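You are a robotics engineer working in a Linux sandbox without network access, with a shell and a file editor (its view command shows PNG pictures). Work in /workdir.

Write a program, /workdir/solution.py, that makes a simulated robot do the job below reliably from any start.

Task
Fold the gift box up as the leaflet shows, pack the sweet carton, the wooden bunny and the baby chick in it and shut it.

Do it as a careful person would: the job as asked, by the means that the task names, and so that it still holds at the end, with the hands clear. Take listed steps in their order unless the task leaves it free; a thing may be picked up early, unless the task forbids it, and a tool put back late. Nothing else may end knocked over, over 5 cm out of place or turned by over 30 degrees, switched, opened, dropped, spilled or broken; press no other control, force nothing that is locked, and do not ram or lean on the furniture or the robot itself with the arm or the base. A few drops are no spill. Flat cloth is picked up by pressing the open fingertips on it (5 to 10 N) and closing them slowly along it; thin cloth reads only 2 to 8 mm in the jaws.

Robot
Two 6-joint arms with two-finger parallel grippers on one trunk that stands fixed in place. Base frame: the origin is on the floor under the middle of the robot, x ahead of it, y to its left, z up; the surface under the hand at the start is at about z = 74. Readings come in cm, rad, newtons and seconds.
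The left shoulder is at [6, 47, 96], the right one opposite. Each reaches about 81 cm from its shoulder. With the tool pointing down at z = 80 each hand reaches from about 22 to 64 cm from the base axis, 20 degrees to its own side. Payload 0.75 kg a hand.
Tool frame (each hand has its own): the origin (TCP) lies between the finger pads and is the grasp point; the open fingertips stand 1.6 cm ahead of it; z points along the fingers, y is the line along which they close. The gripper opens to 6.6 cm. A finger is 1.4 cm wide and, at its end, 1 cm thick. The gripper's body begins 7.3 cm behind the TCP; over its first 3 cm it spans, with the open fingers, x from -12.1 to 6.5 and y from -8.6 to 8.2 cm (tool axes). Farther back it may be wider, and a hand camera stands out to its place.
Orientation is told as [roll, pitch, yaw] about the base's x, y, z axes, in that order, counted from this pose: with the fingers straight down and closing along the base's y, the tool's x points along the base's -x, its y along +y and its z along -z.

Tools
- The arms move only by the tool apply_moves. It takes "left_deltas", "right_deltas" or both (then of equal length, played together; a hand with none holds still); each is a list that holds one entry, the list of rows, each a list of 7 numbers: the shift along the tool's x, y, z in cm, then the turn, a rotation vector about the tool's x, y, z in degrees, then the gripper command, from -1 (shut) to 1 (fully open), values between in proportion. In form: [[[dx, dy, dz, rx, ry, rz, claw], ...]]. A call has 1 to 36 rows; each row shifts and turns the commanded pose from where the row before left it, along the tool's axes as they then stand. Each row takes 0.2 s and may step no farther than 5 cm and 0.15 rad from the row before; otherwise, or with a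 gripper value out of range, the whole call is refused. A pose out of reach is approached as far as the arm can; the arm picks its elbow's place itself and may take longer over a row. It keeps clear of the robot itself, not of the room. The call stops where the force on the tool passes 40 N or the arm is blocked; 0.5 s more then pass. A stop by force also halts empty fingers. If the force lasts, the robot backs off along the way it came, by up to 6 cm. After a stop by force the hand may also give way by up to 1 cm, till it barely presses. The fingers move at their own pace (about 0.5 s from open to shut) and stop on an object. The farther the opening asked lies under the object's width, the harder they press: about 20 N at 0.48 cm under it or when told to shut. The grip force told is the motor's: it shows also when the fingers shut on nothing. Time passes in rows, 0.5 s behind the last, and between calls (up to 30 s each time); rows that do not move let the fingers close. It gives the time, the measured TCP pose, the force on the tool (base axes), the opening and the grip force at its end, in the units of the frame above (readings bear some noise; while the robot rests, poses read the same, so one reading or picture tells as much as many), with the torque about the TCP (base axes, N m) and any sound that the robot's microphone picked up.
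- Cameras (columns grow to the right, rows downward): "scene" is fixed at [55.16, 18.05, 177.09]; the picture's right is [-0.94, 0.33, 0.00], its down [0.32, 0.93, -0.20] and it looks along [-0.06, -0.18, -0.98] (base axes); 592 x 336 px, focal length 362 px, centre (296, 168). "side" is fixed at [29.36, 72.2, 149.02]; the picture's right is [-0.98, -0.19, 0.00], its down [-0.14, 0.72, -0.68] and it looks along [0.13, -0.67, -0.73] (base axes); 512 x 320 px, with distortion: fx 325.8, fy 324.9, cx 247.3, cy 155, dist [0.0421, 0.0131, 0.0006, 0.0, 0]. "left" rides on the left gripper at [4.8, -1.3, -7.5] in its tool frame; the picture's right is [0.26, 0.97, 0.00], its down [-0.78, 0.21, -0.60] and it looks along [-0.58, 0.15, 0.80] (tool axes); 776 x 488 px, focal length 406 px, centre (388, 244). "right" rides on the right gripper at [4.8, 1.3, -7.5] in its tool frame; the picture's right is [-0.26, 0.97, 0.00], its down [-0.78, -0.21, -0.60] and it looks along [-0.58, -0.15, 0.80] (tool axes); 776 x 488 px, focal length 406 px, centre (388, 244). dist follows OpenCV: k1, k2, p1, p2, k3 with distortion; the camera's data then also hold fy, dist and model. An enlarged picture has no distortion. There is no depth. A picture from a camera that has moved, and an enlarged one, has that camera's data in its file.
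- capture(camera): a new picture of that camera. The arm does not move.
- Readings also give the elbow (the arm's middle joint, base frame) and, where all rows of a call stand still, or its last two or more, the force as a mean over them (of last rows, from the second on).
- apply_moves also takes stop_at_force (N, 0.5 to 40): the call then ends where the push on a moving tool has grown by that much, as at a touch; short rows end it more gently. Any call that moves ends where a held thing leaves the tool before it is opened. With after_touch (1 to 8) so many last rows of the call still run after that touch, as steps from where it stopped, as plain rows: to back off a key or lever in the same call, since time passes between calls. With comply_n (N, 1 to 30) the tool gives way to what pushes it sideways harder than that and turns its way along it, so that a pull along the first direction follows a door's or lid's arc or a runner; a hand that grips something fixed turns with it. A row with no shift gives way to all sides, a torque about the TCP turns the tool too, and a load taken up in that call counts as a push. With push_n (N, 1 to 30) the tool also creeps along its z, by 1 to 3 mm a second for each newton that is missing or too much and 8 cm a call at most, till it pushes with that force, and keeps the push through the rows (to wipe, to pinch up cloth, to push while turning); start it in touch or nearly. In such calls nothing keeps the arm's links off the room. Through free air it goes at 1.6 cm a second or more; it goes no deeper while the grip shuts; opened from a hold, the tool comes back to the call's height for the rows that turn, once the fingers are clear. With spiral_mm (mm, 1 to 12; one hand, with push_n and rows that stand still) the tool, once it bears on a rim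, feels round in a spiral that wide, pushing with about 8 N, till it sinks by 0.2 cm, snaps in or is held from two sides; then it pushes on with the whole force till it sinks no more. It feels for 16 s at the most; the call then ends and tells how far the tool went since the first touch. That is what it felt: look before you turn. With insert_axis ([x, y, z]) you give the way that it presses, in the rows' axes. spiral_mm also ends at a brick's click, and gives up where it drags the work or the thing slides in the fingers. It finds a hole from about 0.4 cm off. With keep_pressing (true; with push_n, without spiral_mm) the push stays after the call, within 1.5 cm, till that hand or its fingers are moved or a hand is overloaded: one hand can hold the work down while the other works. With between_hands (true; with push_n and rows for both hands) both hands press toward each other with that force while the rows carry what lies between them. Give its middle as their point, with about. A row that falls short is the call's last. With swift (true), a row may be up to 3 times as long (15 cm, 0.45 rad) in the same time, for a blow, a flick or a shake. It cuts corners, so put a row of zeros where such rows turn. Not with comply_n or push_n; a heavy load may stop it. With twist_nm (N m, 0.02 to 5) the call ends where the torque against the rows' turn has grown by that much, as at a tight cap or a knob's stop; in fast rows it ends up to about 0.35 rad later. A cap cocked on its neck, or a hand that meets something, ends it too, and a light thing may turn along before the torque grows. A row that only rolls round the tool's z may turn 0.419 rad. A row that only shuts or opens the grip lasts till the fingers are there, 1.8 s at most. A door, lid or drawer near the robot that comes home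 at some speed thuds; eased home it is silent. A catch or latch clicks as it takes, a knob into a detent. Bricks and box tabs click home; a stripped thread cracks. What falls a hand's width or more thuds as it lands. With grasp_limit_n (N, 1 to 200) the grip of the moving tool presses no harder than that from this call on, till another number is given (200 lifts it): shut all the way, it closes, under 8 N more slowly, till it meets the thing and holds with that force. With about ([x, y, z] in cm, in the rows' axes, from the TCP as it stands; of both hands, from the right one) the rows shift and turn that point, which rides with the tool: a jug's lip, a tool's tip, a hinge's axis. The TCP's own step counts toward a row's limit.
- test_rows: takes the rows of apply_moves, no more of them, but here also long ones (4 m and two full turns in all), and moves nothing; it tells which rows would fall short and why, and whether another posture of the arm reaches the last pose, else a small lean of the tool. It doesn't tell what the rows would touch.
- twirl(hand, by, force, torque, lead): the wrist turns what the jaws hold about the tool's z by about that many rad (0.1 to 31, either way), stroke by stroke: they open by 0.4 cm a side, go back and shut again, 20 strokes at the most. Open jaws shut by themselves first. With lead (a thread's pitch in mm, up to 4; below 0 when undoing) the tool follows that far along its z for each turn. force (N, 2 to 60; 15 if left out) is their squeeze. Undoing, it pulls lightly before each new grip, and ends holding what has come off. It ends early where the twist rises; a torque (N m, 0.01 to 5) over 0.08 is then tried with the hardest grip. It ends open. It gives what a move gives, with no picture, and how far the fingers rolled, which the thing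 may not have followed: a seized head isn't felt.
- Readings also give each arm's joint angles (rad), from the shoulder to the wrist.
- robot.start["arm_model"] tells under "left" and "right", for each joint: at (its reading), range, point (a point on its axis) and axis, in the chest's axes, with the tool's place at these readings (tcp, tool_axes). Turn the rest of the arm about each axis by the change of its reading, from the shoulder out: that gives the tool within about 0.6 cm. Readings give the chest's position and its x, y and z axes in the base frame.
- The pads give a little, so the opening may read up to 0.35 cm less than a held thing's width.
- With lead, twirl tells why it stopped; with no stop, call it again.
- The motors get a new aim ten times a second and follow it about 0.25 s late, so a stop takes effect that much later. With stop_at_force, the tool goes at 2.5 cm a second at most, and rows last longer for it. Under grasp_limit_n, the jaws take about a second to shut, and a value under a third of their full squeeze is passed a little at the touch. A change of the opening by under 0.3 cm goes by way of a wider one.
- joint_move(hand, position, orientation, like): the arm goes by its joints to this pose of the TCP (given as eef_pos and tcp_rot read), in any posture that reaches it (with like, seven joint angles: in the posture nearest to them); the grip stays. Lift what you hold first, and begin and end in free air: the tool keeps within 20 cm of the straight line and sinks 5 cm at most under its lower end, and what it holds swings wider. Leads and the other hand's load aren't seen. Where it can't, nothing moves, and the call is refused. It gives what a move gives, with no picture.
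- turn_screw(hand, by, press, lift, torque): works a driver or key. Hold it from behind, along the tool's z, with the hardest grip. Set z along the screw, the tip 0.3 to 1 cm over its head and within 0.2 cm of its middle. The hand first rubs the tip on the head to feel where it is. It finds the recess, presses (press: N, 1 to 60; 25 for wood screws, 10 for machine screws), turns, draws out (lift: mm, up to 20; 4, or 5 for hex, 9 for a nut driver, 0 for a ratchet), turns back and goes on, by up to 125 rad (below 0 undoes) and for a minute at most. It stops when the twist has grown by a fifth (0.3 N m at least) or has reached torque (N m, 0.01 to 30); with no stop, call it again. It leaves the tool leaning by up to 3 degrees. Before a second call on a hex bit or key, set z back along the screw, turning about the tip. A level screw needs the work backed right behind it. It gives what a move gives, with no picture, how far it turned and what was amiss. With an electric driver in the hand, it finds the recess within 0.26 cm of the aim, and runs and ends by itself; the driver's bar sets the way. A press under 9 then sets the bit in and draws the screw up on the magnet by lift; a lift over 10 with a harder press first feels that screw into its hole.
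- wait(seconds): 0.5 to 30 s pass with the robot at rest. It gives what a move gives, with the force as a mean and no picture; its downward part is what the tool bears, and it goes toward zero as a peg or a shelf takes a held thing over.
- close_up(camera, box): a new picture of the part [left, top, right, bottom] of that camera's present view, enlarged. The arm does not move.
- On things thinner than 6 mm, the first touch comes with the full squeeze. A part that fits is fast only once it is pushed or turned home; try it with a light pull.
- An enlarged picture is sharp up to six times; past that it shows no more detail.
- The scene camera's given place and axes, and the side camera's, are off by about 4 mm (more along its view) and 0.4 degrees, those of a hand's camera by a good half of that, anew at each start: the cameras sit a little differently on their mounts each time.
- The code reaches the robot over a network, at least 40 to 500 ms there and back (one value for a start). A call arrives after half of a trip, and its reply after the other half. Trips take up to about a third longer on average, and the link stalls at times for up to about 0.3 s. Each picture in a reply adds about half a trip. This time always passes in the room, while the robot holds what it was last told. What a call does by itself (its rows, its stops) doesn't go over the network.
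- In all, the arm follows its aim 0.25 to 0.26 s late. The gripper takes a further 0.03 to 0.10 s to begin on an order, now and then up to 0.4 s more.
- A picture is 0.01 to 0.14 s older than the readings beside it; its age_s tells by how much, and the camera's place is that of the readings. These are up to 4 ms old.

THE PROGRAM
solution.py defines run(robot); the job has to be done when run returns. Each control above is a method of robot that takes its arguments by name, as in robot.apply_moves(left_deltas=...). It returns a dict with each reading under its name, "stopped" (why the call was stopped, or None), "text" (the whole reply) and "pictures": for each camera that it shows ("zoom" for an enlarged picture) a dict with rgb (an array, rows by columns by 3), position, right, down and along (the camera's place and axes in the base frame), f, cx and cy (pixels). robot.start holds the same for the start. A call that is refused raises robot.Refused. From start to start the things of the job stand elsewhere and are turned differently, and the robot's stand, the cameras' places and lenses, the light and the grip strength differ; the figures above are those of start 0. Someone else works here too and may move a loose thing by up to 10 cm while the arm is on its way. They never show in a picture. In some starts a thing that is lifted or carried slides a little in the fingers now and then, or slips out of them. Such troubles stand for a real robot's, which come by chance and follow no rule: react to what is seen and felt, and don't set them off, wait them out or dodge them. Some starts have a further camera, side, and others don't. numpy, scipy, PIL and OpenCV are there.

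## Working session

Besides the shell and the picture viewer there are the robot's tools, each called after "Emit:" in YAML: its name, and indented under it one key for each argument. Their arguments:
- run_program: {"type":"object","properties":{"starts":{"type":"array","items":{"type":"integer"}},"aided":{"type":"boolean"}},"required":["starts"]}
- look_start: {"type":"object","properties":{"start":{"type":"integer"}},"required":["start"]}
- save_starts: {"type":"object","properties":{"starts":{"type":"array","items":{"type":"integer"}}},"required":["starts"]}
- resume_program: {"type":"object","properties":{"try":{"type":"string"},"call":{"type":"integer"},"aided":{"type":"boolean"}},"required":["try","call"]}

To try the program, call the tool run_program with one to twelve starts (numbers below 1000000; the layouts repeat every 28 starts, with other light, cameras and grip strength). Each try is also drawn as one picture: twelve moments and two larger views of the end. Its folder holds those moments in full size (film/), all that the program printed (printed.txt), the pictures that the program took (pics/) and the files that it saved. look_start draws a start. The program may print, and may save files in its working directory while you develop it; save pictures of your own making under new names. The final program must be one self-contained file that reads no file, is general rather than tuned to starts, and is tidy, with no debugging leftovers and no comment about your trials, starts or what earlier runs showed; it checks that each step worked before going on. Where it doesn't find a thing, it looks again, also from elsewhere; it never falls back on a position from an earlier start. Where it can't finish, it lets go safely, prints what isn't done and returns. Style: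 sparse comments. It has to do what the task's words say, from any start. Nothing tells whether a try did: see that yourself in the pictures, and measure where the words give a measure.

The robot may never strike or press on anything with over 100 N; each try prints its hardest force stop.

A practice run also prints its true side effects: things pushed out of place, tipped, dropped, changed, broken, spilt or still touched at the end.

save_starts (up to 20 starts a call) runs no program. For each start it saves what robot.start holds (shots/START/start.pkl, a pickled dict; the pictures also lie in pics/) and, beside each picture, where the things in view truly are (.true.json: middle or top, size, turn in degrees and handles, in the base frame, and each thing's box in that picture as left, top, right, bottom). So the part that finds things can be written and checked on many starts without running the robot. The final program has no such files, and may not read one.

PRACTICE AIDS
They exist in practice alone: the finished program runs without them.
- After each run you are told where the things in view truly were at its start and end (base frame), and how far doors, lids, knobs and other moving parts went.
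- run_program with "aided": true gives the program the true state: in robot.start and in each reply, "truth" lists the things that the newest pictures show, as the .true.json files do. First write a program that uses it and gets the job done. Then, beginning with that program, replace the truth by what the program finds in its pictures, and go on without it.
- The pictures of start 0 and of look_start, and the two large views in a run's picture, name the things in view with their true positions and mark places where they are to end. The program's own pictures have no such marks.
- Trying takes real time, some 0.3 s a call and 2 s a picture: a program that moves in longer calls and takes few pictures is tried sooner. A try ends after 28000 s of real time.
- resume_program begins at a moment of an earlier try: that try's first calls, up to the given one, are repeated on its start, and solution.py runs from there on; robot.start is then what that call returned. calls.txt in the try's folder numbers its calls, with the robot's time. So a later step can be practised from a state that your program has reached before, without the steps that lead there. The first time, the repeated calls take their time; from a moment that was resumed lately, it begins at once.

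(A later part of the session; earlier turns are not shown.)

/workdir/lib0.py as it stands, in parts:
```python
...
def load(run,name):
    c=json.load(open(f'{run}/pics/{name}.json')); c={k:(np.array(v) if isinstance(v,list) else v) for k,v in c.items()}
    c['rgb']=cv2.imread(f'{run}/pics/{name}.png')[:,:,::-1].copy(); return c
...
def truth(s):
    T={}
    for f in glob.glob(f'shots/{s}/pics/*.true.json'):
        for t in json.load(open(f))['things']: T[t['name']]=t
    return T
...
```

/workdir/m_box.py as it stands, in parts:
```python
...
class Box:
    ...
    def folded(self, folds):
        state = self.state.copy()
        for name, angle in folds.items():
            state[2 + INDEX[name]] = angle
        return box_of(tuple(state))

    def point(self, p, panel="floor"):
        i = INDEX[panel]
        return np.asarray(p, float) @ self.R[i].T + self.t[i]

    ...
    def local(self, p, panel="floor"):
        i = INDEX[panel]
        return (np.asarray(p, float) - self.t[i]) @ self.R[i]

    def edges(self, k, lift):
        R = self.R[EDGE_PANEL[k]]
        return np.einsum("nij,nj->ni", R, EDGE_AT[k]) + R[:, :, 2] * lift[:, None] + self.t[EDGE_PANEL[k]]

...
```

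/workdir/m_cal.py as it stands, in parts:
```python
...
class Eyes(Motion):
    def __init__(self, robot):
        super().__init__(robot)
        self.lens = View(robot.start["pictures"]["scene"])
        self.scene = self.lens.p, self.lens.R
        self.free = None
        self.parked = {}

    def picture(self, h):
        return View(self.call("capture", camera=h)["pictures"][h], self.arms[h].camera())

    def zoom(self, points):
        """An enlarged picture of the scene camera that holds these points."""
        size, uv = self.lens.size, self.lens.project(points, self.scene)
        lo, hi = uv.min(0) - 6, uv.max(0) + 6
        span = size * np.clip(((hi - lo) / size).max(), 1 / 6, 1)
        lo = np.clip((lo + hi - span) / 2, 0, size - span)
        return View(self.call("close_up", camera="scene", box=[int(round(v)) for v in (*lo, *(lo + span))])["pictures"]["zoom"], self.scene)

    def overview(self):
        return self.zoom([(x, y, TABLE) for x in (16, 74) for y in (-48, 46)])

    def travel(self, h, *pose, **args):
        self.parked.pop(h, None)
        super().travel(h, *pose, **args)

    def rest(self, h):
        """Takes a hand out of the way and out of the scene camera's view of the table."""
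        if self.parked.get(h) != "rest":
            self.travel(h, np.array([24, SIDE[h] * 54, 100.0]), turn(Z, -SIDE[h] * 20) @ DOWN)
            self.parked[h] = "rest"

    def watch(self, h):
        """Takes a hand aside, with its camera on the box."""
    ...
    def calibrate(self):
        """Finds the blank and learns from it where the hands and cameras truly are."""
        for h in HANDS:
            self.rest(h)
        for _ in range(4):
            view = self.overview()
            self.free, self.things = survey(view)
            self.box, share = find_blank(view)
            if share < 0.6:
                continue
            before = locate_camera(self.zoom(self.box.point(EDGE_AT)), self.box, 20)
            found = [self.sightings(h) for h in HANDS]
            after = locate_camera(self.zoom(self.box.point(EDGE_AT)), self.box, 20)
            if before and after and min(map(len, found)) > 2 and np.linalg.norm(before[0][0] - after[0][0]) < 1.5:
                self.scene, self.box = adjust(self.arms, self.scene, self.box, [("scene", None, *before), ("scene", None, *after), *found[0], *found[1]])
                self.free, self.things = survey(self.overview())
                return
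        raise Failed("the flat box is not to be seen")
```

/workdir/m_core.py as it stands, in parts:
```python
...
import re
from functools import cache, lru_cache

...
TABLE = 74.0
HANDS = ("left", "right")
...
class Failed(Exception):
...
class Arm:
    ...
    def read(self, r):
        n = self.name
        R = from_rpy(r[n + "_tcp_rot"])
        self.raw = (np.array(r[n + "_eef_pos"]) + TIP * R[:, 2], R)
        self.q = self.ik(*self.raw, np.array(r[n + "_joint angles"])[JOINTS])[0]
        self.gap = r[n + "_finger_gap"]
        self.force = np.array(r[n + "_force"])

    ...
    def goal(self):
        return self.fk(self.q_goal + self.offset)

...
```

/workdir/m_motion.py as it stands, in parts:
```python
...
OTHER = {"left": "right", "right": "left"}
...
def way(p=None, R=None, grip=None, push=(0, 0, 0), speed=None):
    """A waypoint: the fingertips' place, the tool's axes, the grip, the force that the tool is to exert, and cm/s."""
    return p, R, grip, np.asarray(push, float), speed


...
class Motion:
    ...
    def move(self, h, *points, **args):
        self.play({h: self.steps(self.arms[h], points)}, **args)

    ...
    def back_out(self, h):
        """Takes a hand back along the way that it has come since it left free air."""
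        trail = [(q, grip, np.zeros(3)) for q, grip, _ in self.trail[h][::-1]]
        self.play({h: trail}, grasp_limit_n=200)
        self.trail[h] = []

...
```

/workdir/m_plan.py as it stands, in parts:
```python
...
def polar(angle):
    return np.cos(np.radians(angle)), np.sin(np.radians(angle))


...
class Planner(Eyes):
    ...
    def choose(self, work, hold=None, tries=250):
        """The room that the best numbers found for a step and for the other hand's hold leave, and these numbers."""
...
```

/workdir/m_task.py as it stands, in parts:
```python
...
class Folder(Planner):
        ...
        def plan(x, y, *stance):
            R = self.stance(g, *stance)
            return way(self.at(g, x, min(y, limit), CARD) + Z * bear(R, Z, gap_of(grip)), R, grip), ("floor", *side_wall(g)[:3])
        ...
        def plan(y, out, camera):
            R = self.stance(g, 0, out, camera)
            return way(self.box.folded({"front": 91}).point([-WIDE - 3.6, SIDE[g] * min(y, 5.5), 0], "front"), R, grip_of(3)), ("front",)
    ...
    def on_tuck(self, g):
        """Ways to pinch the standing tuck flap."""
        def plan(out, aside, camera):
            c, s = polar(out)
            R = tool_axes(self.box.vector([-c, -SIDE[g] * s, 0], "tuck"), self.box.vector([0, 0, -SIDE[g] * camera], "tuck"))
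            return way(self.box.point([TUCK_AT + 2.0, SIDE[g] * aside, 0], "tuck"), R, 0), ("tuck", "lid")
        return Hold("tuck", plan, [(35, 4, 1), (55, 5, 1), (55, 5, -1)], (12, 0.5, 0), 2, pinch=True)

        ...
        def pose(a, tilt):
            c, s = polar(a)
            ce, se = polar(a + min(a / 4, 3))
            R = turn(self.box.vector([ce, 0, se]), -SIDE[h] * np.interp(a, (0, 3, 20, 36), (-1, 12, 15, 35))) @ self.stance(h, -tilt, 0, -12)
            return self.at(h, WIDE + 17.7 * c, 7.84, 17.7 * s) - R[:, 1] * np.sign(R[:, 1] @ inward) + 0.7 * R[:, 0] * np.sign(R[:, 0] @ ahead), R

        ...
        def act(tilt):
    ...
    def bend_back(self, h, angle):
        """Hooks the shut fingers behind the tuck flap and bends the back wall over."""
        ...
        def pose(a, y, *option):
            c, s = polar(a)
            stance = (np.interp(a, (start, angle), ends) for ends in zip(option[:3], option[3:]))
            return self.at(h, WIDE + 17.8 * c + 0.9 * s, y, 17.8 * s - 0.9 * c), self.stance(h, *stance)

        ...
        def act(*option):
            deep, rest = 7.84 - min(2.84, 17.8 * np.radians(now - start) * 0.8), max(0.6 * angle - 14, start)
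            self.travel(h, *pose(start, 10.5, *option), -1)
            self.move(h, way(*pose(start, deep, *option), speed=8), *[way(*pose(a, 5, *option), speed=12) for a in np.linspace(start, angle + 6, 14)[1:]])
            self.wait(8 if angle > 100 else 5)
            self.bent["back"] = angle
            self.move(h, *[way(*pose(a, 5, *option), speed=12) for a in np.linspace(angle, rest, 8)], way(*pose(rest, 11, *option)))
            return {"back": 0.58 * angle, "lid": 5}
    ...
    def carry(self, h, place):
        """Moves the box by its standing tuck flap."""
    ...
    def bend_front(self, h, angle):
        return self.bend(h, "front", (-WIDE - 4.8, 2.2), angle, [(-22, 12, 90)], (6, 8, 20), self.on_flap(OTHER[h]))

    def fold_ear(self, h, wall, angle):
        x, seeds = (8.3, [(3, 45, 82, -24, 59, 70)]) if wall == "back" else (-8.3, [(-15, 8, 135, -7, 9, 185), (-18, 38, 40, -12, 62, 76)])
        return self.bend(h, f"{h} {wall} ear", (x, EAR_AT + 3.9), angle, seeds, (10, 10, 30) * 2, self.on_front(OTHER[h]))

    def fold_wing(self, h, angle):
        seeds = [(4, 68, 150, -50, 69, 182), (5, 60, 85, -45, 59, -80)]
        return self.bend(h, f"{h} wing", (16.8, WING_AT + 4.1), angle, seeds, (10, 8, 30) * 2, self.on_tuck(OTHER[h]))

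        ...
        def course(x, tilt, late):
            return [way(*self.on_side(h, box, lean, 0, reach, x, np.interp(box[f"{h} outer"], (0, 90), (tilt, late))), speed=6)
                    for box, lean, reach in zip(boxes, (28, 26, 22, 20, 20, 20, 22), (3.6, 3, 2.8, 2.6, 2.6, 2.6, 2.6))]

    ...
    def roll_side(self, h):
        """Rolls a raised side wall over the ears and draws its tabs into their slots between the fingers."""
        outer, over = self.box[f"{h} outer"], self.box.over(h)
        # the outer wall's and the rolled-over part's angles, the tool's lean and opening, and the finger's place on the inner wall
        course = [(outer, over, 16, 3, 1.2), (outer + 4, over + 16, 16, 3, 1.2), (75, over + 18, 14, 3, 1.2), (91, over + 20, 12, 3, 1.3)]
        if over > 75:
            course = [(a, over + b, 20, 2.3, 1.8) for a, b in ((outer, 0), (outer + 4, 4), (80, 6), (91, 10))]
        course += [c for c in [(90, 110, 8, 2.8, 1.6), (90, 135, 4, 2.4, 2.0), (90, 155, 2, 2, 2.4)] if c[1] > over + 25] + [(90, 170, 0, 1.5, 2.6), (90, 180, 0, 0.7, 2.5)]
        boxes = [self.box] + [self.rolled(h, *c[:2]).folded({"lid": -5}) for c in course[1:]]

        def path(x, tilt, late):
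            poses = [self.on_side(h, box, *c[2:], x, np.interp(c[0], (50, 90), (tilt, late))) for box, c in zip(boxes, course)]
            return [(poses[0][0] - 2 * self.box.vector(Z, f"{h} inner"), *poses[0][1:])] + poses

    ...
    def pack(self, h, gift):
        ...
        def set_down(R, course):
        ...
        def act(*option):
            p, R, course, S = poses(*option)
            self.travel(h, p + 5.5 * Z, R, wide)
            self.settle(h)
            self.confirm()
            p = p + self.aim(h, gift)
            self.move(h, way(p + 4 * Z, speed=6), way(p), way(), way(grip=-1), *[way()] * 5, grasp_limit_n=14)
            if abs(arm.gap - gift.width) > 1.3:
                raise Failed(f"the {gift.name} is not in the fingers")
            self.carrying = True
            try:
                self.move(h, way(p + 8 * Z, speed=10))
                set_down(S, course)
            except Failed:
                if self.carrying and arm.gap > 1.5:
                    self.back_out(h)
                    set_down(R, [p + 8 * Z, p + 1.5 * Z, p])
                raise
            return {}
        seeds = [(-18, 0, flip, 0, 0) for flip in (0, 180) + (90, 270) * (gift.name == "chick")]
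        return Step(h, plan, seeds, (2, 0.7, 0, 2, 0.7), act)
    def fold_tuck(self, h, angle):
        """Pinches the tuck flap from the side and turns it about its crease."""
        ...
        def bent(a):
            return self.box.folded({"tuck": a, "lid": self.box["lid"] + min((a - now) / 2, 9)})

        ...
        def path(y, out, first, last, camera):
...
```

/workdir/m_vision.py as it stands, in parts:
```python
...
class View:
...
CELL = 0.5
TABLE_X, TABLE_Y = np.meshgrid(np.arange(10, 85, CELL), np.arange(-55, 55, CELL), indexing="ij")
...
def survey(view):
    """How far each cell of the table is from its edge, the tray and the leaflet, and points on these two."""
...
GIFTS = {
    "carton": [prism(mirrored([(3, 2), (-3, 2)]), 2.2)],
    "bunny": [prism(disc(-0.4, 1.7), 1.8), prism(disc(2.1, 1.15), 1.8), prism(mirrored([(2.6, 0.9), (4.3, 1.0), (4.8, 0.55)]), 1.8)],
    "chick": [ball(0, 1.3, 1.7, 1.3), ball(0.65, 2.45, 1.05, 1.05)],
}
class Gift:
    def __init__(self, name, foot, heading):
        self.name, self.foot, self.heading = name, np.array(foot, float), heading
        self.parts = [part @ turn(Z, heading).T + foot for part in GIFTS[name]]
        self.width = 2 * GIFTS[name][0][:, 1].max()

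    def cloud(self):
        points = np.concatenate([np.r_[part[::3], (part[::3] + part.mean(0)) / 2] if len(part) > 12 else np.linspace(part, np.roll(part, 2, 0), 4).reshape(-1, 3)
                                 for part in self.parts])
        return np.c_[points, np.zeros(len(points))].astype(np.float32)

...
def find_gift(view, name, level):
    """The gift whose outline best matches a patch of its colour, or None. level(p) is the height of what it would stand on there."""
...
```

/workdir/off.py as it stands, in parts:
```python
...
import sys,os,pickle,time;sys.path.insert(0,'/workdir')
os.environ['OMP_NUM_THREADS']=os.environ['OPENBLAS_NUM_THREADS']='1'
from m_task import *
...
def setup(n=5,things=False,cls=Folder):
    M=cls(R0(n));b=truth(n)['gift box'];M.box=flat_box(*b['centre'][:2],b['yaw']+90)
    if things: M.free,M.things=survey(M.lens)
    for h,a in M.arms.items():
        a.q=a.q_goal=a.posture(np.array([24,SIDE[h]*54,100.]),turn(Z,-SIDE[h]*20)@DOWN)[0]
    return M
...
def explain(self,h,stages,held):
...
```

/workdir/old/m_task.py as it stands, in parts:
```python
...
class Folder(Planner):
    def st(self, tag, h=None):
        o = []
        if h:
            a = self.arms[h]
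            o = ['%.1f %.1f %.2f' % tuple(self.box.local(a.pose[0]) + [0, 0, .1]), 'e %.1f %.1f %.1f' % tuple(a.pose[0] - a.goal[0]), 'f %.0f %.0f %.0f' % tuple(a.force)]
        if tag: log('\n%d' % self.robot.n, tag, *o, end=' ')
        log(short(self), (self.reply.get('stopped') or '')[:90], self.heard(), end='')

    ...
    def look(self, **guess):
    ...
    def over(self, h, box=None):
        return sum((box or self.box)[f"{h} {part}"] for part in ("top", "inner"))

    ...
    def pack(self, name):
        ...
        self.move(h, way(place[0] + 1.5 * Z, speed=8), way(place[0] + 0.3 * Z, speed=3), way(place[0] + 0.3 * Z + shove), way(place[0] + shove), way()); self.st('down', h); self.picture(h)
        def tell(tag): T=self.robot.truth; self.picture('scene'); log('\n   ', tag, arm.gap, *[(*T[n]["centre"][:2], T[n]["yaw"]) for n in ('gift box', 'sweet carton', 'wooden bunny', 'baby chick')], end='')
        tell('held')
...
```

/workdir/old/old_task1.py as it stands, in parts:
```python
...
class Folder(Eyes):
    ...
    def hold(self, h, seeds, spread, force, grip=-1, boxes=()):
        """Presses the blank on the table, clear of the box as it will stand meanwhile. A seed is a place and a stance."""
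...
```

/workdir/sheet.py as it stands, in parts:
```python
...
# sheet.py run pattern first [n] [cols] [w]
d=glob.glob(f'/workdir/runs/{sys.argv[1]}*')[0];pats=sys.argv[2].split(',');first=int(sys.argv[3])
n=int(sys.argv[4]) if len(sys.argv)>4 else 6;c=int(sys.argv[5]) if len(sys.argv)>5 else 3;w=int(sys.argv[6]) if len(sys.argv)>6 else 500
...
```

```bash
cd /workdir && cat > m_job.py <<'E'
from m_task import *

# ---------------------------------------------------------------- the job
FLAPS = [(x, y) for x in (-5.5, 0, 5.5) for y in (-21.5, -17, -13, 13, 17, 21.5)]
FLOOR = [(x, y) for x in (-5.5, 0, 5.5, 10) for y in (-9, -4.5, 0, 4.5, 9)]
# for each stage of the work: the ranges of x, y, yaw and distance from the right shoulder in which the arms do well, and the table that it needs
PLACES = {
    "front": ([(41.5, 43.5), (7, 15), (-12, 2), (0, 69)], FLOOR + FLAPS + [(-13.3, 3.5), (-13.3, -3.5)] + [(-11, y) for y in (-12, -6, 0, 6, 12)]),
    "sides": ([(33, 42), (6, 14), (-5, 10), (0, 67)], FLOOR + FLAPS + [(0, -23.8), (0, 23.8)]),
    "lid": ([(32, 38), (-1, 8), (8, 16), (0, 58.5)], FLOOR + [(x, y) for x in (-4, 2, 8) for y in (-13, 13)]),
}


class Job(Folder):
    def __init__(self, robot):
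        super().__init__(robot)
        self.held = None
        self.tries = Counter()
        self.clicked = Counter()

    def better_place(self, stage):
        """Where the box had better stand for a stage of the work, or None if it stands well enough."""
        (ranges, spots), now = map(np.array, PLACES[stage]), self.box.state[:3]
        places = np.r_[[now], np.stack(np.meshgrid(np.arange(26, 48, 0.5), np.arange(-6, 25), np.arange(-20, 25, 4)), -1).reshape(-1, 3)]
        figures = np.c_[places, np.linalg.norm(places[:, :2] - self.arms["right"].shoulder[:2], axis=1)]
        cost = (((figures - np.clip(figures, *ranges.T)) / [1.5, 3, 10, 2.5]) ** 2).sum(1) + 0.002 * (((places - now) / [1, 1, 3]) ** 2).sum(1)
        c, s = polar(places[:, 2:])
        x, y = places[:, :1] + c * spots[:, 0] - s * spots[:, 1], places[:, 1:2] + s * spots[:, 0] + c * spots[:, 1]
        free = map_coordinates(self.free, [(x - TABLE_X[0, 0]) / CELL, (y - TABLE_Y[0, 0]) / CELL], order=1)
        for gift in self.gifts.values():
            if not self.inside(gift):
                free = np.minimum(free, np.hypot(x - gift.foot[0], y - gift.foot[1]) - 4)
        cost += 8 * (np.maximum(1.1 - free, 0) ** 2).sum(1) + 0.2 * np.maximum(2.5 - free.min(1), 0)
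        return places[cost.argmin()] if cost[0] > cost.min() + 0.7 else None

    def take_hold(self, g, hold, grasp):
        p, R, grip, *_ = hold.plan(*grasp)[0]
        back = -5 * R[:, 2] if hold.pinch else 1.2 * Z
        self.travel(g, p + back, R, grip)
        self.confirm()
        self.move(g, way(p, speed=5), *[way(grip=-1)] * (4 * hold.pinch), way(push=-hold.force / 2 * Z), way(push=-hold.force * Z))
        self.held = g, hold.kind, [way(), *[way(grip=grip)] * (3 * hold.pinch), way(p + back, speed=6)]

    def let_go(self):
        if self.held:
            (g, _, release), self.held = self.held, None
            self.move(g, *release)
            self.watch(g)

    def perform(self, make):
        """Does a step with the hand that has room for it, the other one holding the box meanwhile. make(hand) gives the step or None."""
        if self.held:
            step = make(OTHER[self.held[0]])
            if step and step.hold and step.hold.kind == self.held[1]:
                room, option, _ = self.choose(step)
                if room > 0.1:
                    return step.act(*option)
            self.let_go()
        choices = []
        for step in filter(None, map(make, HANDS)):
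            if not step.hold:
                self.rest(OTHER[step.h])
            choices.append((*self.choose(step, step.hold), step))
            if choices[-1][0] > 0.25:
                break
        room, option, grasp, step = max(choices, key=lambda choice: choice[0])
        if room < -1:
            raise Failed("there is no room to work")
        if step.hold:
            self.watch(step.h)
            self.take_hold(OTHER[step.h], step.hold, grasp)
            self.look()
            step = make(step.h)
            step.seeds = option[None]
            option = self.choose(step)[1]
        else:
            self.rest(OTHER[step.h])
        return step.act(*option)

    def wanting(self, name, wish, least):
        return self.box[name] < (wish if self.tries[f"fold the {name}"] < 2 else least)

    def overfold(self, name, first):
        """How far to push a crease so that it springs back to square."""
        return min(self.bent[name] + (89 - self.box[name]) / 0.6, 168) if name in self.bent else first

    def moving(self, stage):
        place = self.better_place(stage) if self.tries[f"move the box for its {stage}"] < 2 else None
        return place is not None and (f"move the box for its {stage}", HANDS, lambda h: self.carry(h, place))

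    def walls(self):
        box = self.box
        if box["back"] < 9:
            return "lift the back wall", HANDS, self.lift_back
        if box["back"] < 62:
            return "raise the back wall", HANDS, lambda h: self.bend_back(h, 88 if box["back"] < 40 else 138)
        if box["front"] < 30:
            return self.moving("front") or ("lift the front wall", HANDS, self.lift_front)
        if box["front"] < 70 and self.wanting("back", 85, 70):
            return "fold the back", HANDS, lambda h: self.bend_back(h, self.overfold("back", 150))
        if self.wanting("front", 76, 68):
            return "fold the front", HANDS, lambda h: self.bend_front(h, self.overfold("front", 147))
        if all(box[f"{h} outer"] < 8 and box.over(h) < 12 for h in HANDS) and (move := self.moving("sides")):
            return move
        for side in HANDS:
            for wall, angle in (("back", 148), ("front", 152)):
                if self.wanting(name := f"{side} {wall} ear", 78, 65):
                    return f"fold the {name}", [side], lambda h: self.fold_ear(h, wall, self.overfold(name, angle))
        if abs(box["back"] - 88) > 5.5 and self.tries["square the back wall"] < 2:
            return "square the back wall", ["right"], self.square_back

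    def sides(self):
        box = self.box
        for h in HANDS[::-1]:
            if box[f"{h} outer"] < 25:
                return (f"lift the {h} side", [h], self.lift_side) if box.over(h) < 15 else (f"raise the {h} side", [h], self.raise_side)
            if box[f"{h} outer"] < 80 or box.over(h) < 155:
                return f"roll the {h} side in", [h], self.roll_side
            if self.clicked[h] < 2 and self.tries[f"click the {h} side home"] < 2:
                return f"click the {h} side home", [h], self.click_side

    def packing(self):
        for name in GIFTS:
            if name not in self.gifts or not self.inside(self.gifts[name]):
                return self.moving("lid") or (f"pack the {name}", HANDS, lambda h: self.pack(h, self.fetch(name)))

    def lid(self):
        box = self.box
        if box["back"] + box["lid"] < 125:
            for side in HANDS:
                if self.wanting(name := f"{side} wing", 88, 82):
                    return f"fold the {name}", [side], lambda h: self.fold_wing(h, self.overfold(name, 156))
            if self.wanting("tuck", 45, 30):
                return "fold the tuck", ["right"], lambda h: self.fold_tuck(h, 95)
        if box["back"] + box["lid"] < 172:
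            return "shut the lid", ["right"], self.shut_lid

    def next_step(self):
        """What is to be done next: its name, the hands that can do it, and what makes the step for a hand."""
        begun = any(self.box[f"{h} outer"] > 25 for h in HANDS)
        return (not begun and self.walls()) or self.sides() or self.packing() or self.lid()

    def get_clear(self):
        self.carrying = False
        for h in HANDS:
            if not self.held or self.held[0] != h:
                self.back_out(h)
        self.let_go()

    def work(self):
        self.calibrate()
        self.find_gifts()
        while todo := self.next_step():
            name, hands, make = todo
            self.tries[name] += 1
            if self.tries[name] > 5:
                raise Failed(f"could not {name}")
            clicks, folds = self.clicks, {}
            try:
                folds = self.perform(lambda h: h in hands and make(h))
            except Failed:
                self.get_clear()
            self.clicked[hands[0]] += self.clicks - clicks
            for h in HANDS:
                if h not in self.parked and not (self.held and self.held[0] == h):
                    self.watch(h)
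            self.look(folds)
        self.let_go()
E
python - <<'E'
s=open('/workdir/m_core.py').read().replace('from functools','from collections import Counter\nfrom functools');open('/workdir/m_core.py','w').write(s)
s=open('/workdir/m_cal.py').read()
s=s.replace("        self.free = None\n","        self.free, self.room, self.gifts = None, self.things, {}\n")
s=s.replace("self.free, self.things = survey(view)","self.free, self.room = survey(view)\n            self.things = self.room")
s=s.replace("self.free, self.things = survey(self.overview())","self.free, self.room = survey(self.overview())")
s+='''
    def inside(self, gift):
        x, y, _ = self.box.local(gift.foot)
        return abs(x) < WIDE and abs(y) < LONG

    def level(self, p):
        """The height of what a thing at p stands on, or None off the table."""
        i, j = np.round((p[:2] - [TABLE_X[0, 0], TABLE_Y[0, 0]]) / CELL).astype(int)
        if (np.abs(self.box.local(p)[:2]) < [WIDE, LONG]).all():
            return TABLE + CARD
        if np.hypot(*(self.room[self.room[:, 3] > 0, :2] - p[:2]).T).min(initial=9) < 1.2:
            return TABLE + 0.4
        return TABLE if 0 <= i < len(self.free) and 0 <= j < len(self.free[0]) and self.free[i, j] > 0 else None

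    def around(self, p, reach):
        return self.zoom([p + [x, y, 0] for x in (-reach, reach) for y in (-reach, reach)])

    def note(self, gifts, but=None):
        self.gifts.update(gifts)
        self.things = np.concatenate([self.room] + [gift.cloud() for name, gift in self.gifts.items() if name != but and not self.inside(gift)])

    def find_gifts(self, names=GIFTS):
        """Looks for gifts where they were, on the tray and then all over the table. Gives the ones that it has found."""
        tray = self.room[self.room[:, 3] > 0, :3]
        areas = [(self.gifts[name].foot, 7) for name in names if name in self.gifts] + [(tray.mean(0), 12)] * bool(len(tray))
        areas += [(self.box.point([0, 0, 0]), 10)] + [(np.array([x, y, TABLE]), 14) for y in (-32, -7, 18) for x in (30, 54)]
        found = {}
        for area in areas:
            view = self.around(*area)
            found |= {name: gift for name in names if name not in found and (gift := find_gift(view, name, self.level))}
            if len(found) == len(names):
                break
        self.note(found)
        return found
'''
open('/workdir/m_cal.py','w').write(s)
E
```

```text
(no output)
```

```bash
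cd /workdir && python - <<'E'
s=open('m_job.py').read()
a=s.index('    def packing(self)');b=s.index('    def lid(self)')
s=s[:a]+'''    def packing(self):
        if self.packed:
            return None
        self.let_go()
        for h in HANDS:
            self.rest(h)
        self.find_gifts()
        for name in GIFTS:
            if name not in self.gifts:
                raise Failed(f"the {name} is not to be seen")
            if not self.inside(self.gifts[name]):
                self.note({}, but=name)
                return self.moving("lid") or (f"pack the {name}", HANDS[::-1], lambda h: self.pack(h, self.gifts[name]))
        self.packed = True

'''+s[b:]
s=s.replace("        self.clicked = Counter()\n","        self.clicked = Counter()\n        self.packed = False\n")
s=s.replace("def perform(self, make):","def perform(self, hands, make):").replace('''make(hand) gives the step or None."""
        if self.held:
            step = make(OTHER[self.held[0]])
            if step and step.hold and step.hold.kind == self.held[1]:
                room, option, _ = self.choose(step)
                if room > 0.1:
                    return step.act(*option)
            self.let_go()
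        choices = []
        for step in filter(None, map(make, HANDS)):''','''make(hand) gives the step."""
        if self.held and OTHER[self.held[0]] in hands:
            step = make(OTHER[self.held[0]])
            if step.hold and step.hold.kind == self.held[1]:
                room, option, _ = self.choose(step)
                if room > 0.1:
                    return step.act(*option)
        self.let_go()
        choices = []
        for step in map(make, hands):''')
s=s.replace("self.perform(lambda h: h in hands and make(h))","self.perform(hands, make)")
s=s.replace('''        self.calibrate()
        self.find_gifts()
        while''','''        while''')
open('m_job.py','w').write(s)
s=open('m_task.py').read()
s=s.replace('''                    set_down(R, [p + 8 * Z, p + 1.5 * Z, p])
                raise
''','''                    set_down(R, [p + 8 * Z, p + 1.5 * Z, p])
                raise
            self.note({gift.name: Gift(gift.name, [*course[-1][:2], TABLE + CARD], self.box.state[2] - option[2])})
''')
open('m_task.py','w').write(s)
s=open('m_cal.py').read()
s=s.replace('''                self.free, self.room = survey(self.overview())
''','''                self.free, self.room = survey(self.overview())
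                self.find_gifts()
''')
s+='''
    def aim(self, h, gift):
        """How far beside its reckoned place the hand's camera sees a gift that it is about to grip."""
        seen = find_gift(self.picture(h), gift.name, self.level)
        turned = seen and gift.name != "chick" and abs((seen.heading - gift.heading + 90) % 180 - 90) > 12
        if not seen or turned or np.linalg.norm(seen.foot - gift.foot) > 1.8:
            self.note({gift.name: seen or gift})
            raise Failed(f"the {gift.name} has moved")
        return seen.foot - gift.foot

    def views(self):
        corners = self.box.edges(np.arange(len(EDGE_AT)), np.zeros(len(EDGE_AT)))
        return [self.zoom(np.r_[corners + [3, 3, 0], corners - [3, 3, 0], corners + 3 * Z])] + [self.picture(h) for h in HANDS if self.parked.get(h) == "watch"]
'''
open('m_cal.py','w').write(s)
E
cat > dev.py <<'E'
import pickle, time, copy, traceback, os
os.environ['OMP_NUM_THREADS']=os.environ['OPENBLAS_NUM_THREADS']='1'
from m_job import *
cv2.setNumThreads(1)
np.set_printoptions(precision=1,suppress=True,linewidth=200)
class Spy:
    def __init__(s,robot,n=0):
        s.r=robot;s.start=robot.start;s.Refused=robot.Refused;s.n=n;s.truth={};s.fresh=set();s.t=0;s.last={}
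        s.take(robot.start)
    def take(s,r):
        s.t=r.get('time_s',s.t)
        for t in r.get('truth') or []: s.truth[t['name']]=t;s.fresh.add(t['name'])
    def __getattr__(s,k):
        if k.startswith('__'): raise AttributeError(k)
        def f(**a):
            s.n+=1
            r=getattr(s.r,k)(**a); s.take(r)
            return r
        return f
def log(*a,f='log.txt',**k):
    with open(f,'a') as o: print(*a,file=o,**k)
def vlog(*a,**k): log(*a,f='verbose.txt',**k)
def both(*a,**k): log(*a,**k);vlog(*a,**k)
def tkey(n): return 'gift box '+{'front':'front wall','back':'back wall','tuck':'tuck flap'}.get(n,n.replace('outer','outer wall').replace('inner','inner wall').replace('top','wall top').replace('wing','lid wing'))
def abbr(n): return ''.join(w[0] for w in n.split()).upper()+('' if ' ' in n else n[1])
def true_box(M):
    T=M.robot.truth;b=T['gift box']
    return Box([*b['centre'][:2],b['yaw']+90]+[T[tkey(n)]['now'] if tkey(n) in T else M.box[n] for n in NAMES[1:]])
def short(M,state=None,key='a'):
    T=M.robot.truth;last=M.robot.last.setdefault(key,{});out=[]
    if state is None:
        if 'gift box' not in T: return ''
        state=true_box(M).state;b=T['gift box'];ex=[b['centre'][2],b['tilt']]
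    else: ex=[74.1,0]
    for n,v in zip(NAMES[1:],state[3:]):
        if abs(v-last.get(n,0))>1.5: last[n]=v;out.append(abbr(n)+f'{v:.0f}')
    v=np.r_[state[:3],ex]
    if np.abs((v-last.get('box',0))/[.25,.25,1.5,.25,1.5]).max()>1: last['box']=v;out.append('box(%.1f %.1f %.0f'%tuple(v[:3])+(' z%.1f t%.0f)'%tuple(v[3:]) if v[3]>74.25 or v[4]>1 else ')'))
    for k in('sweet carton','wooden bunny','baby chick'):
        if k in T:
            t=T[k];v=np.r_[t['centre'],t['yaw'],t['tilt']]
            if k in last and np.abs((v-last[k])/[.3,.3,.3,5,5]).max()>1:
                out.append(k.split()[1]+'(%.1f %.1f %.1f %.0f t%.0f)'%(*Box(state).local(v[:3]),v[3]-state[2],v[4]));last[k]=v
            last.setdefault(k,v)
    return ' '.join(out)
def pack_view(v): return dict(png=cv2.imencode('.png',v.rgb)[1],f=v.f,cx=v.centre[0],cy=v.centre[1],pose=(v.p,v.R))
def unpack_view(d): return View(dict(d,rgb=cv2.imdecode(d['png'],1)),d['pose'])
class Dev(Job):
    aided=False
    def ckpt(s):
        rb,rp=s.robot,s.reply;s.robot=s.reply=None;lens=s.lens;s.lens=copy.copy(lens)
        s.lens.__dict__={k:v for k,v in lens.__dict__.items() if k in('f','centre','size','p','R')}
        pickle.dump((s,rb.n,rb.truth),open(f'ck_{rb.n}.pkl','wb'));s.robot,s.reply=rb,rp
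    def move(s,h,*p,**a):
        try: super().move(h,*p,**a)
        finally:
            arm=s.arms[h];heard=' '.join(l for l in s.reply.get('text','').split('\n') if 'heard' in l)[:80]
            vlog('  ',s.robot.n,h[0],'%.1f %.1f %.2f'%tuple(s.box.local(arm.pose[0])+[0,0,.1]),'e %.1f %.1f %.1f'%tuple(s.box.R[0].T@(arm.pose[0]-arm.goal[0])),'f %.0f %.0f %.0f'%tuple(arm.force),'g%.1f'%arm.gap,short(s,key='v'),heard)
    def call(s,name,**a):
        r=super().call(name,**a)
        if r.get('stopped'): both(' [STOP',s.robot.n,r['stopped'][:70]+']',end='')
        return r
    def travel(s,h,*p,**a):
        super().travel(h,*p,**a)
        if s.box and (t:=short(s,key='v')): vlog('  ',s.robot.n,h[0],'travel',t)
    def choose(s,work,hold=None,**k):
        r=super().choose(work,hold,**k);vlog('   chose',work.h,'%.1f'%r[0],r[1],r[2]);log(' %s%s%.1f'%(work.h[0],'+'*bool(hold),r[0]),end='');return r
    def next_step(s):
        s.ckpt();n=s.robot.n;todo=super().next_step()
        if todo: both('\n%d %ds cpu%d'%(n,s.robot.t,time.process_time()),todo[0]+':',end='');vlog()
        return todo
    def perform(s,*a):
        try: return super().perform(*a)
        except Failed as e: both(' FAILED',e,end='');raise
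    def record(s,views,prior,folds,kind):
        R=s.robot
        if s.aided:
            for y,h in((12,'left'),(-12,'right')):
                if kind=='look' and any(tkey(n) not in R.fresh for n in NAMES[1:] if (h in n or ' ' not in n) and not('ear' in n and s.box.over(h)>150)): s.around(s.box.point([0,y,3]),6)
        rec=dict(kind=kind,prior=prior,folds=folds,state=true_box(s).state if s.aided else None,fresh=set(R.fresh),truth=copy.deepcopy(R.truth),held=s.held and s.held[:2],
            arms={h:(*a.pose,a.grip,a.q+a.offset) for h,a in s.arms.items()},views=[pack_view(v) for v in views],tries=dict(s.tries))
        pickle.dump(rec,open(f'look_{R.n:04d}.pkl','wb'))
    def aim(s,h,gift):
        d=super().aim(h,gift);log(' aim',d,end='');return d
class Aided(Dev):
    aided=True
    def look(s,folds={}):
        s.robot.fresh=set();prior=s.box.state;views=s.views();s.record(views,prior,folds,'look')
        s.box=true_box(s);both(' ->',short(s),end='');vlog()
    def confirm(s):
        s.robot.fresh=set();views=s.views()[:1];s.record(views,s.box.state,{},'confirm')
        if np.abs((true_box(s).state-s.box.state)[:3]/[.7,.7,4]).max()>1: raise Failed('the box has moved')
    def calibrate(s):
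        super().calibrate();t=true_box(s)
        log('cal',s.box.state[:3],t.state[:3],[np.degrees(a.offset) for a in s.arms.values()],{k:(g.foot,round(g.heading)) for k,g in s.gifts.items()},end='')
def go(robot,cls,resume=None,then=None):
    if resume:
        M,n,T=pickle.load(open('/workdir/runs/'+resume,'rb'));M.__class__=cls;M.robot=Spy(robot,n);M.reply=robot.start;M.robot.truth={**T,**M.robot.truth}
    else: M=cls(Spy(robot))
    try:
        if not resume: M.calibrate()
        if then: then(M)
        else: M.work()
        both('\nDONE')
    except Exception as e:
        both('\nEND',e if isinstance(e,Failed) else traceback.format_exc()[-1200:])
    M.ckpt();both(M.robot.n,'%ds cpu%d'%(M.robot.t,time.process_time()))
E
cat > solution.py <<'E'
import sys; sys.path.insert(0,'/workdir')
from dev import *
def run(robot): go(robot,Aided)
E
cat > fake.py <<'E'
"""offline dry run: ideal robot and ideal folding. fake.py START..."""
import sys,os;sys.path.insert(0,'/workdir')
from dev import *
import dev,off
from lib0 import truth
dev.vlog=lambda *a,**k:None
class Fake(Job):
    T=0
    def call(s,name,**a):
        for k,v in a.items():
            if k.endswith('_deltas'):
                r=np.array(v[0]);assert len(r)<37 and np.linalg.norm(r[:,:3],axis=1).max()<5 and np.radians(np.linalg.norm(r[:,3:6],axis=1).max())<.15,r
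        s.T+=a.get('seconds',.7)+.2*max([len(v[0]) for k,v in a.items() if k.endswith('_deltas')]+[0])
        return {'stopped':None,'text':''}
    def play(s,plans,**a):
        super().play(plans,**a)
        for h in plans: s.arms[h].q=s.arms[h].q_goal.copy();s.arms[h].gap=3.3 if s.gift else .5
    gift=False
    def confirm(s): pass
    def aim(s,h,g): return np.zeros(3)
    def look(s,folds={}): s.box=s.box.folded(folds)
    def find_gifts(s): s.note({})
    def choose(s,work,hold=None,**k):
        r=super().choose(work,hold,**k);s.o+=' %s%.1f'%(work.h[0],r[0]);s.low=r[0]
        if r[0]<0 and WHY: s.o+='['+off.explain(s,work.h,work.plan(*r[1]),hold and hold.plan(*r[2]))+']'
        return r
    def next_step(s):
        if s.o and (s.low<LOW or 'FAIL' in s.o or 'move' in s.o): print('  ',s.o,s.box.state[:3] if 'move' in s.o else '',flush=True)
        t=super().next_step();s.o=t and t[0];s.gift=t and 'pack' in t[0];return t
    def perform(s,*a):
        try: return super().perform(*a)
        except Failed as e: s.o+=' FAIL '+str(e);raise
WHY=True;LOW=0
for n in map(int,sys.argv[1:]):
    M=off.setup(n,True,Fake);M.room=M.things;M.o='';T=truth(n);t0=time.process_time()
    for name,(k,d) in {'carton':('sweet carton',0),'bunny':('wooden bunny',90),'chick':('baby chick',90)}.items():
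        g=find_gift(M.lens,name,M.level)
        if g is None and k in T: g=Gift(name,[*T[k]['centre'][:2],74.4],T[k]['yaw']+d)
        if g: M.gifts[name]=g
    for a in M.arms.values(): a.sent=a.fk(a.q)
    print(n,M.box.state[:3]);M.note({})
    try: M.work();print('   done',end='')
    except Failed as e: print('   END',e,end='')
    print(' sim %d cpu %d'%(M.T,time.process_time()-t0),flush=True)
E
time python fake.py 5
```

```text
5 [34.9  8.1  3. ]
   move the box for its front l2.7 [41.5 10.   0. ]
   move the box for its lid l2.7 [36.5  3.   8. ]Traceback (most recent call last):
  File "/workdir/fake.py", line 42, in <module>
    try: M.work();print('   done',end='')
         ~~~~~~^^
  File "/workdir/m_job.py", line 169, in work
    folds = self.perform(hands, make)
  File "/workdir/fake.py", line 31, in perform
    try: return super().perform(*a)
                ~~~~~~~~~~~~~~~^^^^
  File "/workdir/m_job.py", line 79, in perform
    return step.act(*option)
           ~~~~~~~~^^^^^^^^^
  File "/workdir/m_task.py", line 373, in act
    set_down(S, course)
    ~~~~~~~~^^^^^^^^^^^
  File "/workdir/m_task.py", line 352, in set_down
    self.travel(h, course[0], R, load=gift.width)
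    ~~~~~~~~~~~^^^^^^^^^^^^^^^^^^^^^^^^^^^^^^^^^^
  File "/workdir/m_cal.py", line 66, in travel
    super().travel(h, *pose, **args)
    ~~~~~~~~~~~~~~^^^^^^^^^^^^^^^^^^
  File "/workdir/m_motion.py", line 166, in travel
    steps = self.route(h, p, R, arm.grip if grip is None else grip, load)
  File "/workdir/m_motion.py", line 135, in route
    room = [min(room_at(q)[0], 2.0) - 0.1 for q, _, _ in ends]
                ~~~~~~~^^^
  File "/workdir/m_motion.py", line 132, in room_at
    return min(clearance(arm, tip, axes, grip_of(load) if load else grip, cloud, P[2], load > 0), tip[2] - TABLE), tip
               ~~~~~~~~~^^^^^^^^^^^^^^^^^^^^^^^^^^^^^^^^^^^^^^^^^^^^^^^^^^^^^^^^^^^^^^^^^^^^^^^^
  File "/workdir/m_room.py", line 61, in clearance
    middle, half = hand_blocks(grip, loaded)
                   ~~~~~~~~~~~^^^^^^^^^^^^^^
  File "/workdir/m_room.py", line 21, in hand_blocks
    spans += [(-3.3, 3.3, -g, g, -0.5, 1.5)] * loaded
             ~~~~~~~~~~~~~~~~~~~~~~~~~~~~~~~~^~~~~~~~
TypeError: can't multiply sequence by non-int of type 'numpy.bool'

real	0m24.019s
user	0m22.339s
sys	0m0.867s
```

```bash
cd /workdir && sed -i 's/self.width = 2 \* GIFTS\[name\]\[0\]\[:, 1\].max()/self.width = 2 * float(GIFTS[name][0][:, 1].max())/' m_vision.py && time (python fake.py $(seq 0 2 27) > /tmp/a0 2>&1 & python fake.py $(seq 1 2 27) > /tmp/a1 2>&1; wait); cat /tmp/a0 /tmp/a1 | cut -c1-200
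```

```text
0 [36.9 21.  -6. ]
   move the box for its front l2.7 [41.5 12.  -8. ]
   move the box for its lid l2.7 [36.5  3.   8. ]
   pack the carton r-0.2[  L1||0.6tuck||] l-3.5[ -3.5lid L1 q2=0.28|-2.2tuck L1||0.2rtop|-0.1front] 
   pack the chick r0.1 l-4.7[ -4.7env X1.4|-0.5rwing X0.5||-0.4ltop|-0.4front] 
   done sim 992 cpu 35
2 [ 28.3   2.4 -25. ]
   move the box for its front l2.7 [ 41.5   7.  -12. ]
   move the box for its lid l2.7 [38.  2.  8.]
   pack the chick r0.1 l-14.8[ -6.8env X6.8|-4.1env X5.9||-0.3ltop|-0.4front] 
   done sim 976 cpu 38
4 [36.9 14.2 -1. ]
   move the box for its front l2.7 [41.5 12.  -8. ]
   move the box for its lid l2.7 [35.  4.  8.]
   pack the bunny r0.2 l-15.9[ -3.6tuck X7.2|0.0tuck X7.3|-1.3tuck|-1.1lid|-1.1lid L1] 
   pack the chick r0.2 l-3.4[ -3.4tuck L1|-0.9lid L5||0.0ltop|] 
   done sim 990 cpu 31
6 [26.1  3.2 -4. ]
   move the box for its front l2.7 [41.5 10.  -4. ]
   move the box for its lid l2.7 [36.5  3.   8. ]
   pack the chick r0.1 l-3.3[ -3.3env X0.5|-1.4rwing L1 q2=0.31||-0.2ltop|-0.4front] 
   done sim 1001 cpu 36
8 [ 25.9   2.6 -20. ]
   move the box for its front l2.7 [ 41.5  11.  -12. ]
   move the box for its lid l2.7 [35.  4.  8.]
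   pack the chick r0.1 l-2.6[ -2.6router L1 q2=0.27|-1.1rwing L5||0.1ltop|0.1front] 
   done sim 993 cpu 29
10 [30.8 11.4 31. ]
   move the box for its front l2.7 [41.5 11.   4. ]
   move the box for its lid l2.7 [36.5  3.   8. ]
   pack the chick r0.1 l-25.0[ -4.9env X11.9| X11.0||0.3env|0.1front] 
   done sim 976 cpu 25
12 [38.  19.7  5. ]
   move the box for its front l2.7 [41.5 12.   0. ]
   move the box for its lid l2.7 [36.5  3.   8. ]
   pack the chick r0.1 l-21.5[ -4.0env X10.1|-0.8tuck X9.5||-0.5env|-0.5env] 
   done sim 996 cpu 27
14 [ 28.5   5.3 -22. ]
   raise the back wall l0.2 FAIL the left hand can't reach [53.9  6.4 74.7] 
   raise the back wall l0.2 r-0.1[H -0.1things|||||] l0.2 FAIL the left hand can't reach [53.9  6.4 74.7] 
   raise the back wall l0.2 r-0.1[H -0.1things|||||] l0.2 FAIL the left hand can't reach [53.9  6.4 74.7] 
   raise the back wall l0.2 r-0.1[H -0.1things|||||] l0.2 FAIL the left hand can't reach [53.9  6.4 74.7] 
   raise the back wall l0.2 r-0.1[H -0.1things|||||] l0.2 FAIL the left hand can't reach [53.9  6.4 74.7] 
   END could not raise the back wall sim 134 cpu 21
16 [ 33.9   8.1 -23. ]
   raise the back wall l0.2 FAIL the left hand can't reach [59.3  8.7 74.7] 
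   move the box for its front l2.7 [ 41.5   8.  -12. ]
   move the box for its lid l2.7 [38.  2.  8.]
   pack the chick r0.1 l-42.0[ -6.7env X20.4| X19.4||-0.3front|-0.5front] 
   done sim 1017 cpu 37
18 [ 25.2   8.6 -27. ]
   move the box for its front l2.7 [ 41.5  10.  -12. ]
   move the box for its lid l2.7 [36.5  3.   8. ]
   pack the chick r0.1 l-4.2[ -0.5env X1.5| X1.1|||] 
   done sim 988 cpu 34
20 [ 25.9  13.3 -10. ]
   lift the back wall l-0.5[H  H:0.4env| H:0.4env| H:0.4env|h:-0.5rwing] r-0.4[H L5  L1 q2=0.33|||h:] r-0.3[  L1 q2=0.31|||h:] FAIL the right hand can't reach [47.5  0.4 74.1] 
   lift the back wall l-0.5[H  H:0.4env| H:0.4env| H:0.4env|h:-0.5rwing] r-0.4[H L5  L1 q2=0.33|||h:] r-0.3[  L1 q2=0.31|||h:] FAIL the right hand can't reach [47.5  0.4 74.1] 
   lift the back wall l-0.5[H  H:0.4env| H:0.4env| H:0.4env|h:-0.5rwing] r-0.4[H L5  L1 q2=0.33|||h:] r-0.3[  L1 q2=0.31|||h:] FAIL the right hand can't reach [47.5  0.4 74.1] 
   lift the back wall l-0.5[H  H:0.4env| H:0.4env| H:0.4env|h:-0.5rwing] r-0.4[H L5  L1 q2=0.33|||h:] r-0.3[  L1 q2=0.31|||h:] FAIL the right hand can't reach [47.5  0.4 74.1] 
   lift the back wall l-0.5[H  H:0.4env| H:0.4env| H:0.4env|h:-0.5rwing] r-0.4[H L5  L1 q2=0.33|||h:] r-0.3[  L1 q2=0.31|||h:] FAIL the right hand can't reach [47.5  0.4 74.1] 
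   END could not lift the back wall sim 167 cpu 18
22 [38.1 10.8  7. ]
   move the box for its front l2.7 [43. 11.  0.]
   move the box for its sides l2.7 [41. 10.  4.]
   move the box for its lid l2.7 [38.  2.  8.]
   pack the chick r0.1 l-28.5[ -3.8env X13.7| X13.0|||0.1front] 
   done sim 995 cpu 30
24 [ 36.8  11.9 -24. ]
   move the box for its front l2.7 [ 41.5  12.  -12. ]
   move the box for its sides l2.7 [38. 12. -4.]
   move the box for its lid l2.7 [33.  5.  8.]
   pack the chick r0.2 l-1.3[ -1.3env L1 q2=0.37| L1||-0.2ltop|-0.5env] 
   done sim 1045 cpu 35
26 [ 33.   20.3 -11. ]
   move the box for its front l2.7 [41. 14.  4.]
   move the box for its sides l2.7 [33.5 14.  -4. ]
   move the box for its lid l2.7 [32.  5.  8.]
   pack the chick r0.1 l-3.8[ -3.8lwing X0.9|-1.8tuck X0.2||-0.4env|-0.8env] 
   done sim 1025 cpu 36
1 [ 32.3  12.7 -12. ]
   move the box for its front l2.7 [ 41.5  12.  -12. ]
   move the box for its sides l2.7 [41. 10. -4.]
   move the box for its lid l2.7 [36.5  3.   8. ]
   pack the chick r0.1 l-7.0[ -1.6env X2.9| X2.4|||-0.1front] 
   done sim 1016 cpu 35
3 [ 32.3   2.9 -15. ]
   move the box for its front l2.7 [ 41.5   7.  -12. ]
   move the box for its lid l2.7 [38.  2.  8.]
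   pack the chick r0.1 l-36.5[ -8.3env X17.6|-0.7things X16.4||-0.3front|-0.4front] 
   done sim 979 cpu 36
5 [34.9  8.1  3. ]
   move the box for its front l2.7 [41.5 10.   0. ]
   move the box for its lid l2.7 [36.5  3.   8. ]
   pack the chick r0.1 l-24.1[ -6.3env X11.4| X10.4||-0.5env|-0.7front] 
   done sim 973 cpu 32
7 [37.9 15.8 -8. ]
   raise the back wall l0.3 FAIL the left hand can't reach [62.3 23.  74.7] 
   raise the back wall l0.2 r-0.5[H  L1| L1 q2=0.29| L1|||] l0.2 FAIL the left hand can't reach [62.3 23.  74.7] 
   raise the back wall l0.2 r-0.5[H  L1| L1 q2=0.29| L1|||] l0.2 FAIL the left hand can't reach [62.3 23.  74.7] 
   raise the back wall l0.2 r-0.5[H  L1| L1 q2=0.29| L1|||] l0.2 FAIL the left hand can't reach [62.3 23.  74.7] 
   raise the back wall l0.2 r-0.5[H  L1| L1 q2=0.29| L1|||] l0.2 FAIL the left hand can't reach [62.3 23.  74.7] 
   END could not raise the back wall sim 141 cpu 13
9 [ 35.7  10.9 -17. ]
   raise the back wall l0.2 FAIL the left hand can't reach [60.9 14.2 74.7] 
   move the box for its front l2.7 [ 41.5  11.  -12. ]
   move the box for its lid l2.7 [36.5  3.   8. ]
   pack the chick r0.1 l-33.5[ -7.8env X16.1|-0.1things X15.0||-0.7env|-0.6env] 
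   done sim 1001 cpu 31
11 [31.2  9.9 -9. ]
   move the box for its front l2.7 [41.5 11.  -8. ]
   move the box for its sides l2.7 [36. 13. -4.]
   move the box for its lid l2.7 [33.  5.  8.]
   pack the chick r0.2 l-0.9[ -0.9rtop L1 q2=0.38| L1 q2=0.24||-0.0ltop|0.0env] 
   done sim 1024 cpu 27
13 [33.5 16.  14. ]
   move the box for its front l2.7 [41. 13.  0.]
   move the box for its sides l2.7 [34. 13. -4.]
   move the box for its lid l2.7 [32.  6.  8.]
   pack the chick r0.0 l-2.4[ -2.4rtop L1 q2=0.32|-2.1rwing L1 q2=0.25||-0.6env|-0.8env] 
   done sim 1017 cpu 28
15 [30.1 15.3 16. ]
   move the box for its front l2.7 [40. 17.  0.]
   move the box for its sides l2.7 [34. 14.  0.]
   move the box for its lid l2.7 [32.5  5.   8. ]
   pack the carton r-0.6[  L1| L1|0.3tuck||] l-0.4[ -0.4lid L1|-0.1tuck L1|0.5tuck||] 
   pack the bunny r-0.5[ -0.5rwing||||] l-2.3[ -2.3tuck L1 q2=0.31|-1.0rwing L1 q2=0.25||0.2env|0.3env] 
   done sim 1011 cpu 32
17 [32.6  5.6 20. ]
   move the box for its front l2.7 [41.5  7.   0. ]
   move the box for its lid l2.7 [38.  2.  8.]
   pack the chick r0.1 l-7.2[ -4.9env X3.0| X2.1||0.2front|0.0front] 
   done sim 982 cpu 31
19 [33.7 10.3 22. ]
   move the box for its front l2.7 [41.5 13.   4. ]
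   move the box for its sides l2.7 [36. 13.  4.]
   move the box for its lid l2.7 [33.  5.  8.]
   pack the chick r0.2 l-3.6[ -3.6tuck L1 q2=0.30|-0.3tuck L1 q2=0.33||0.0ltop|-0.4env] 
   done sim 1005 cpu 34
21 [ 33.1  17.9 -10. ]
   move the box for its front l2.7 [41. 16. -8.]
   move the box for its sides l2.7 [ 32.5  16.  -12. ]
   roll the right side in r-0.2[ |||||| L1| L1| L1| L1] r-0.2[H |||||| L1| L1| L1| L1] r-0.2[ |||||| L1| L1| L1| L1] 
   roll the left side in l-1.3[ |||| S0.07| S0.16| S0.24|||] l-1.2[H L5 |||| S0.08| S0.17| S0.24|||] FAIL there is no room to work 
   roll the left side in l-1.2[H L5 |||| S0.08| S0.17| S0.24|||] FAIL there is no room to work 
   roll the left side in l-1.2[H L5 |||| S0.08| S0.17| S0.24|||] FAIL there is no room to work 
   roll the left side in l-1.2[H L5 |||| S0.08| S0.17| S0.24|||] FAIL there is no room to work 
   roll the left side in l-1.2[H L5 |||| S0.08| S0.17| S0.24|||] FAIL there is no room to work 
   END could not roll the left side in sim 662 cpu 59
23 [37.1 17.2  8. ]
   move the box for its front l2.7 [41.5 12.   0. ]
   move the box for its lid l2.7 [36.5  3.   8. ]
   pack the chick r0.1 l-5.9[ -3.9env X2.3|0.2rwing X1.6||-0.4ltop|-0.2front] 
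   done sim 990 cpu 27
25 [35.7 19.3 24. ]
   move the box for its front l2.7 [41.5 12.   0. ]
   move the box for its lid l2.7 [36.5  3.   8. ]
   pack the chick r0.1 l-5.7[ -5.7env X2.1|-0.8rwing X1.1||0.2env|0.0front] 
   done sim 991 cpu 31
27 [24.3 15.5  9. ]
   move the box for its front l2.7 [41.5 12.   0. ]
   move the box for its lid l2.7 [36.5  3.   8. ]
   pack the chick r0.2 l-20.3[ -7.1env X9.5|-3.7lid X8.4||-0.6env|-0.6env] 
   done sim 993 cpu 31
real	7m44.857s
user	14m33.661s
sys	0m23.786s
```

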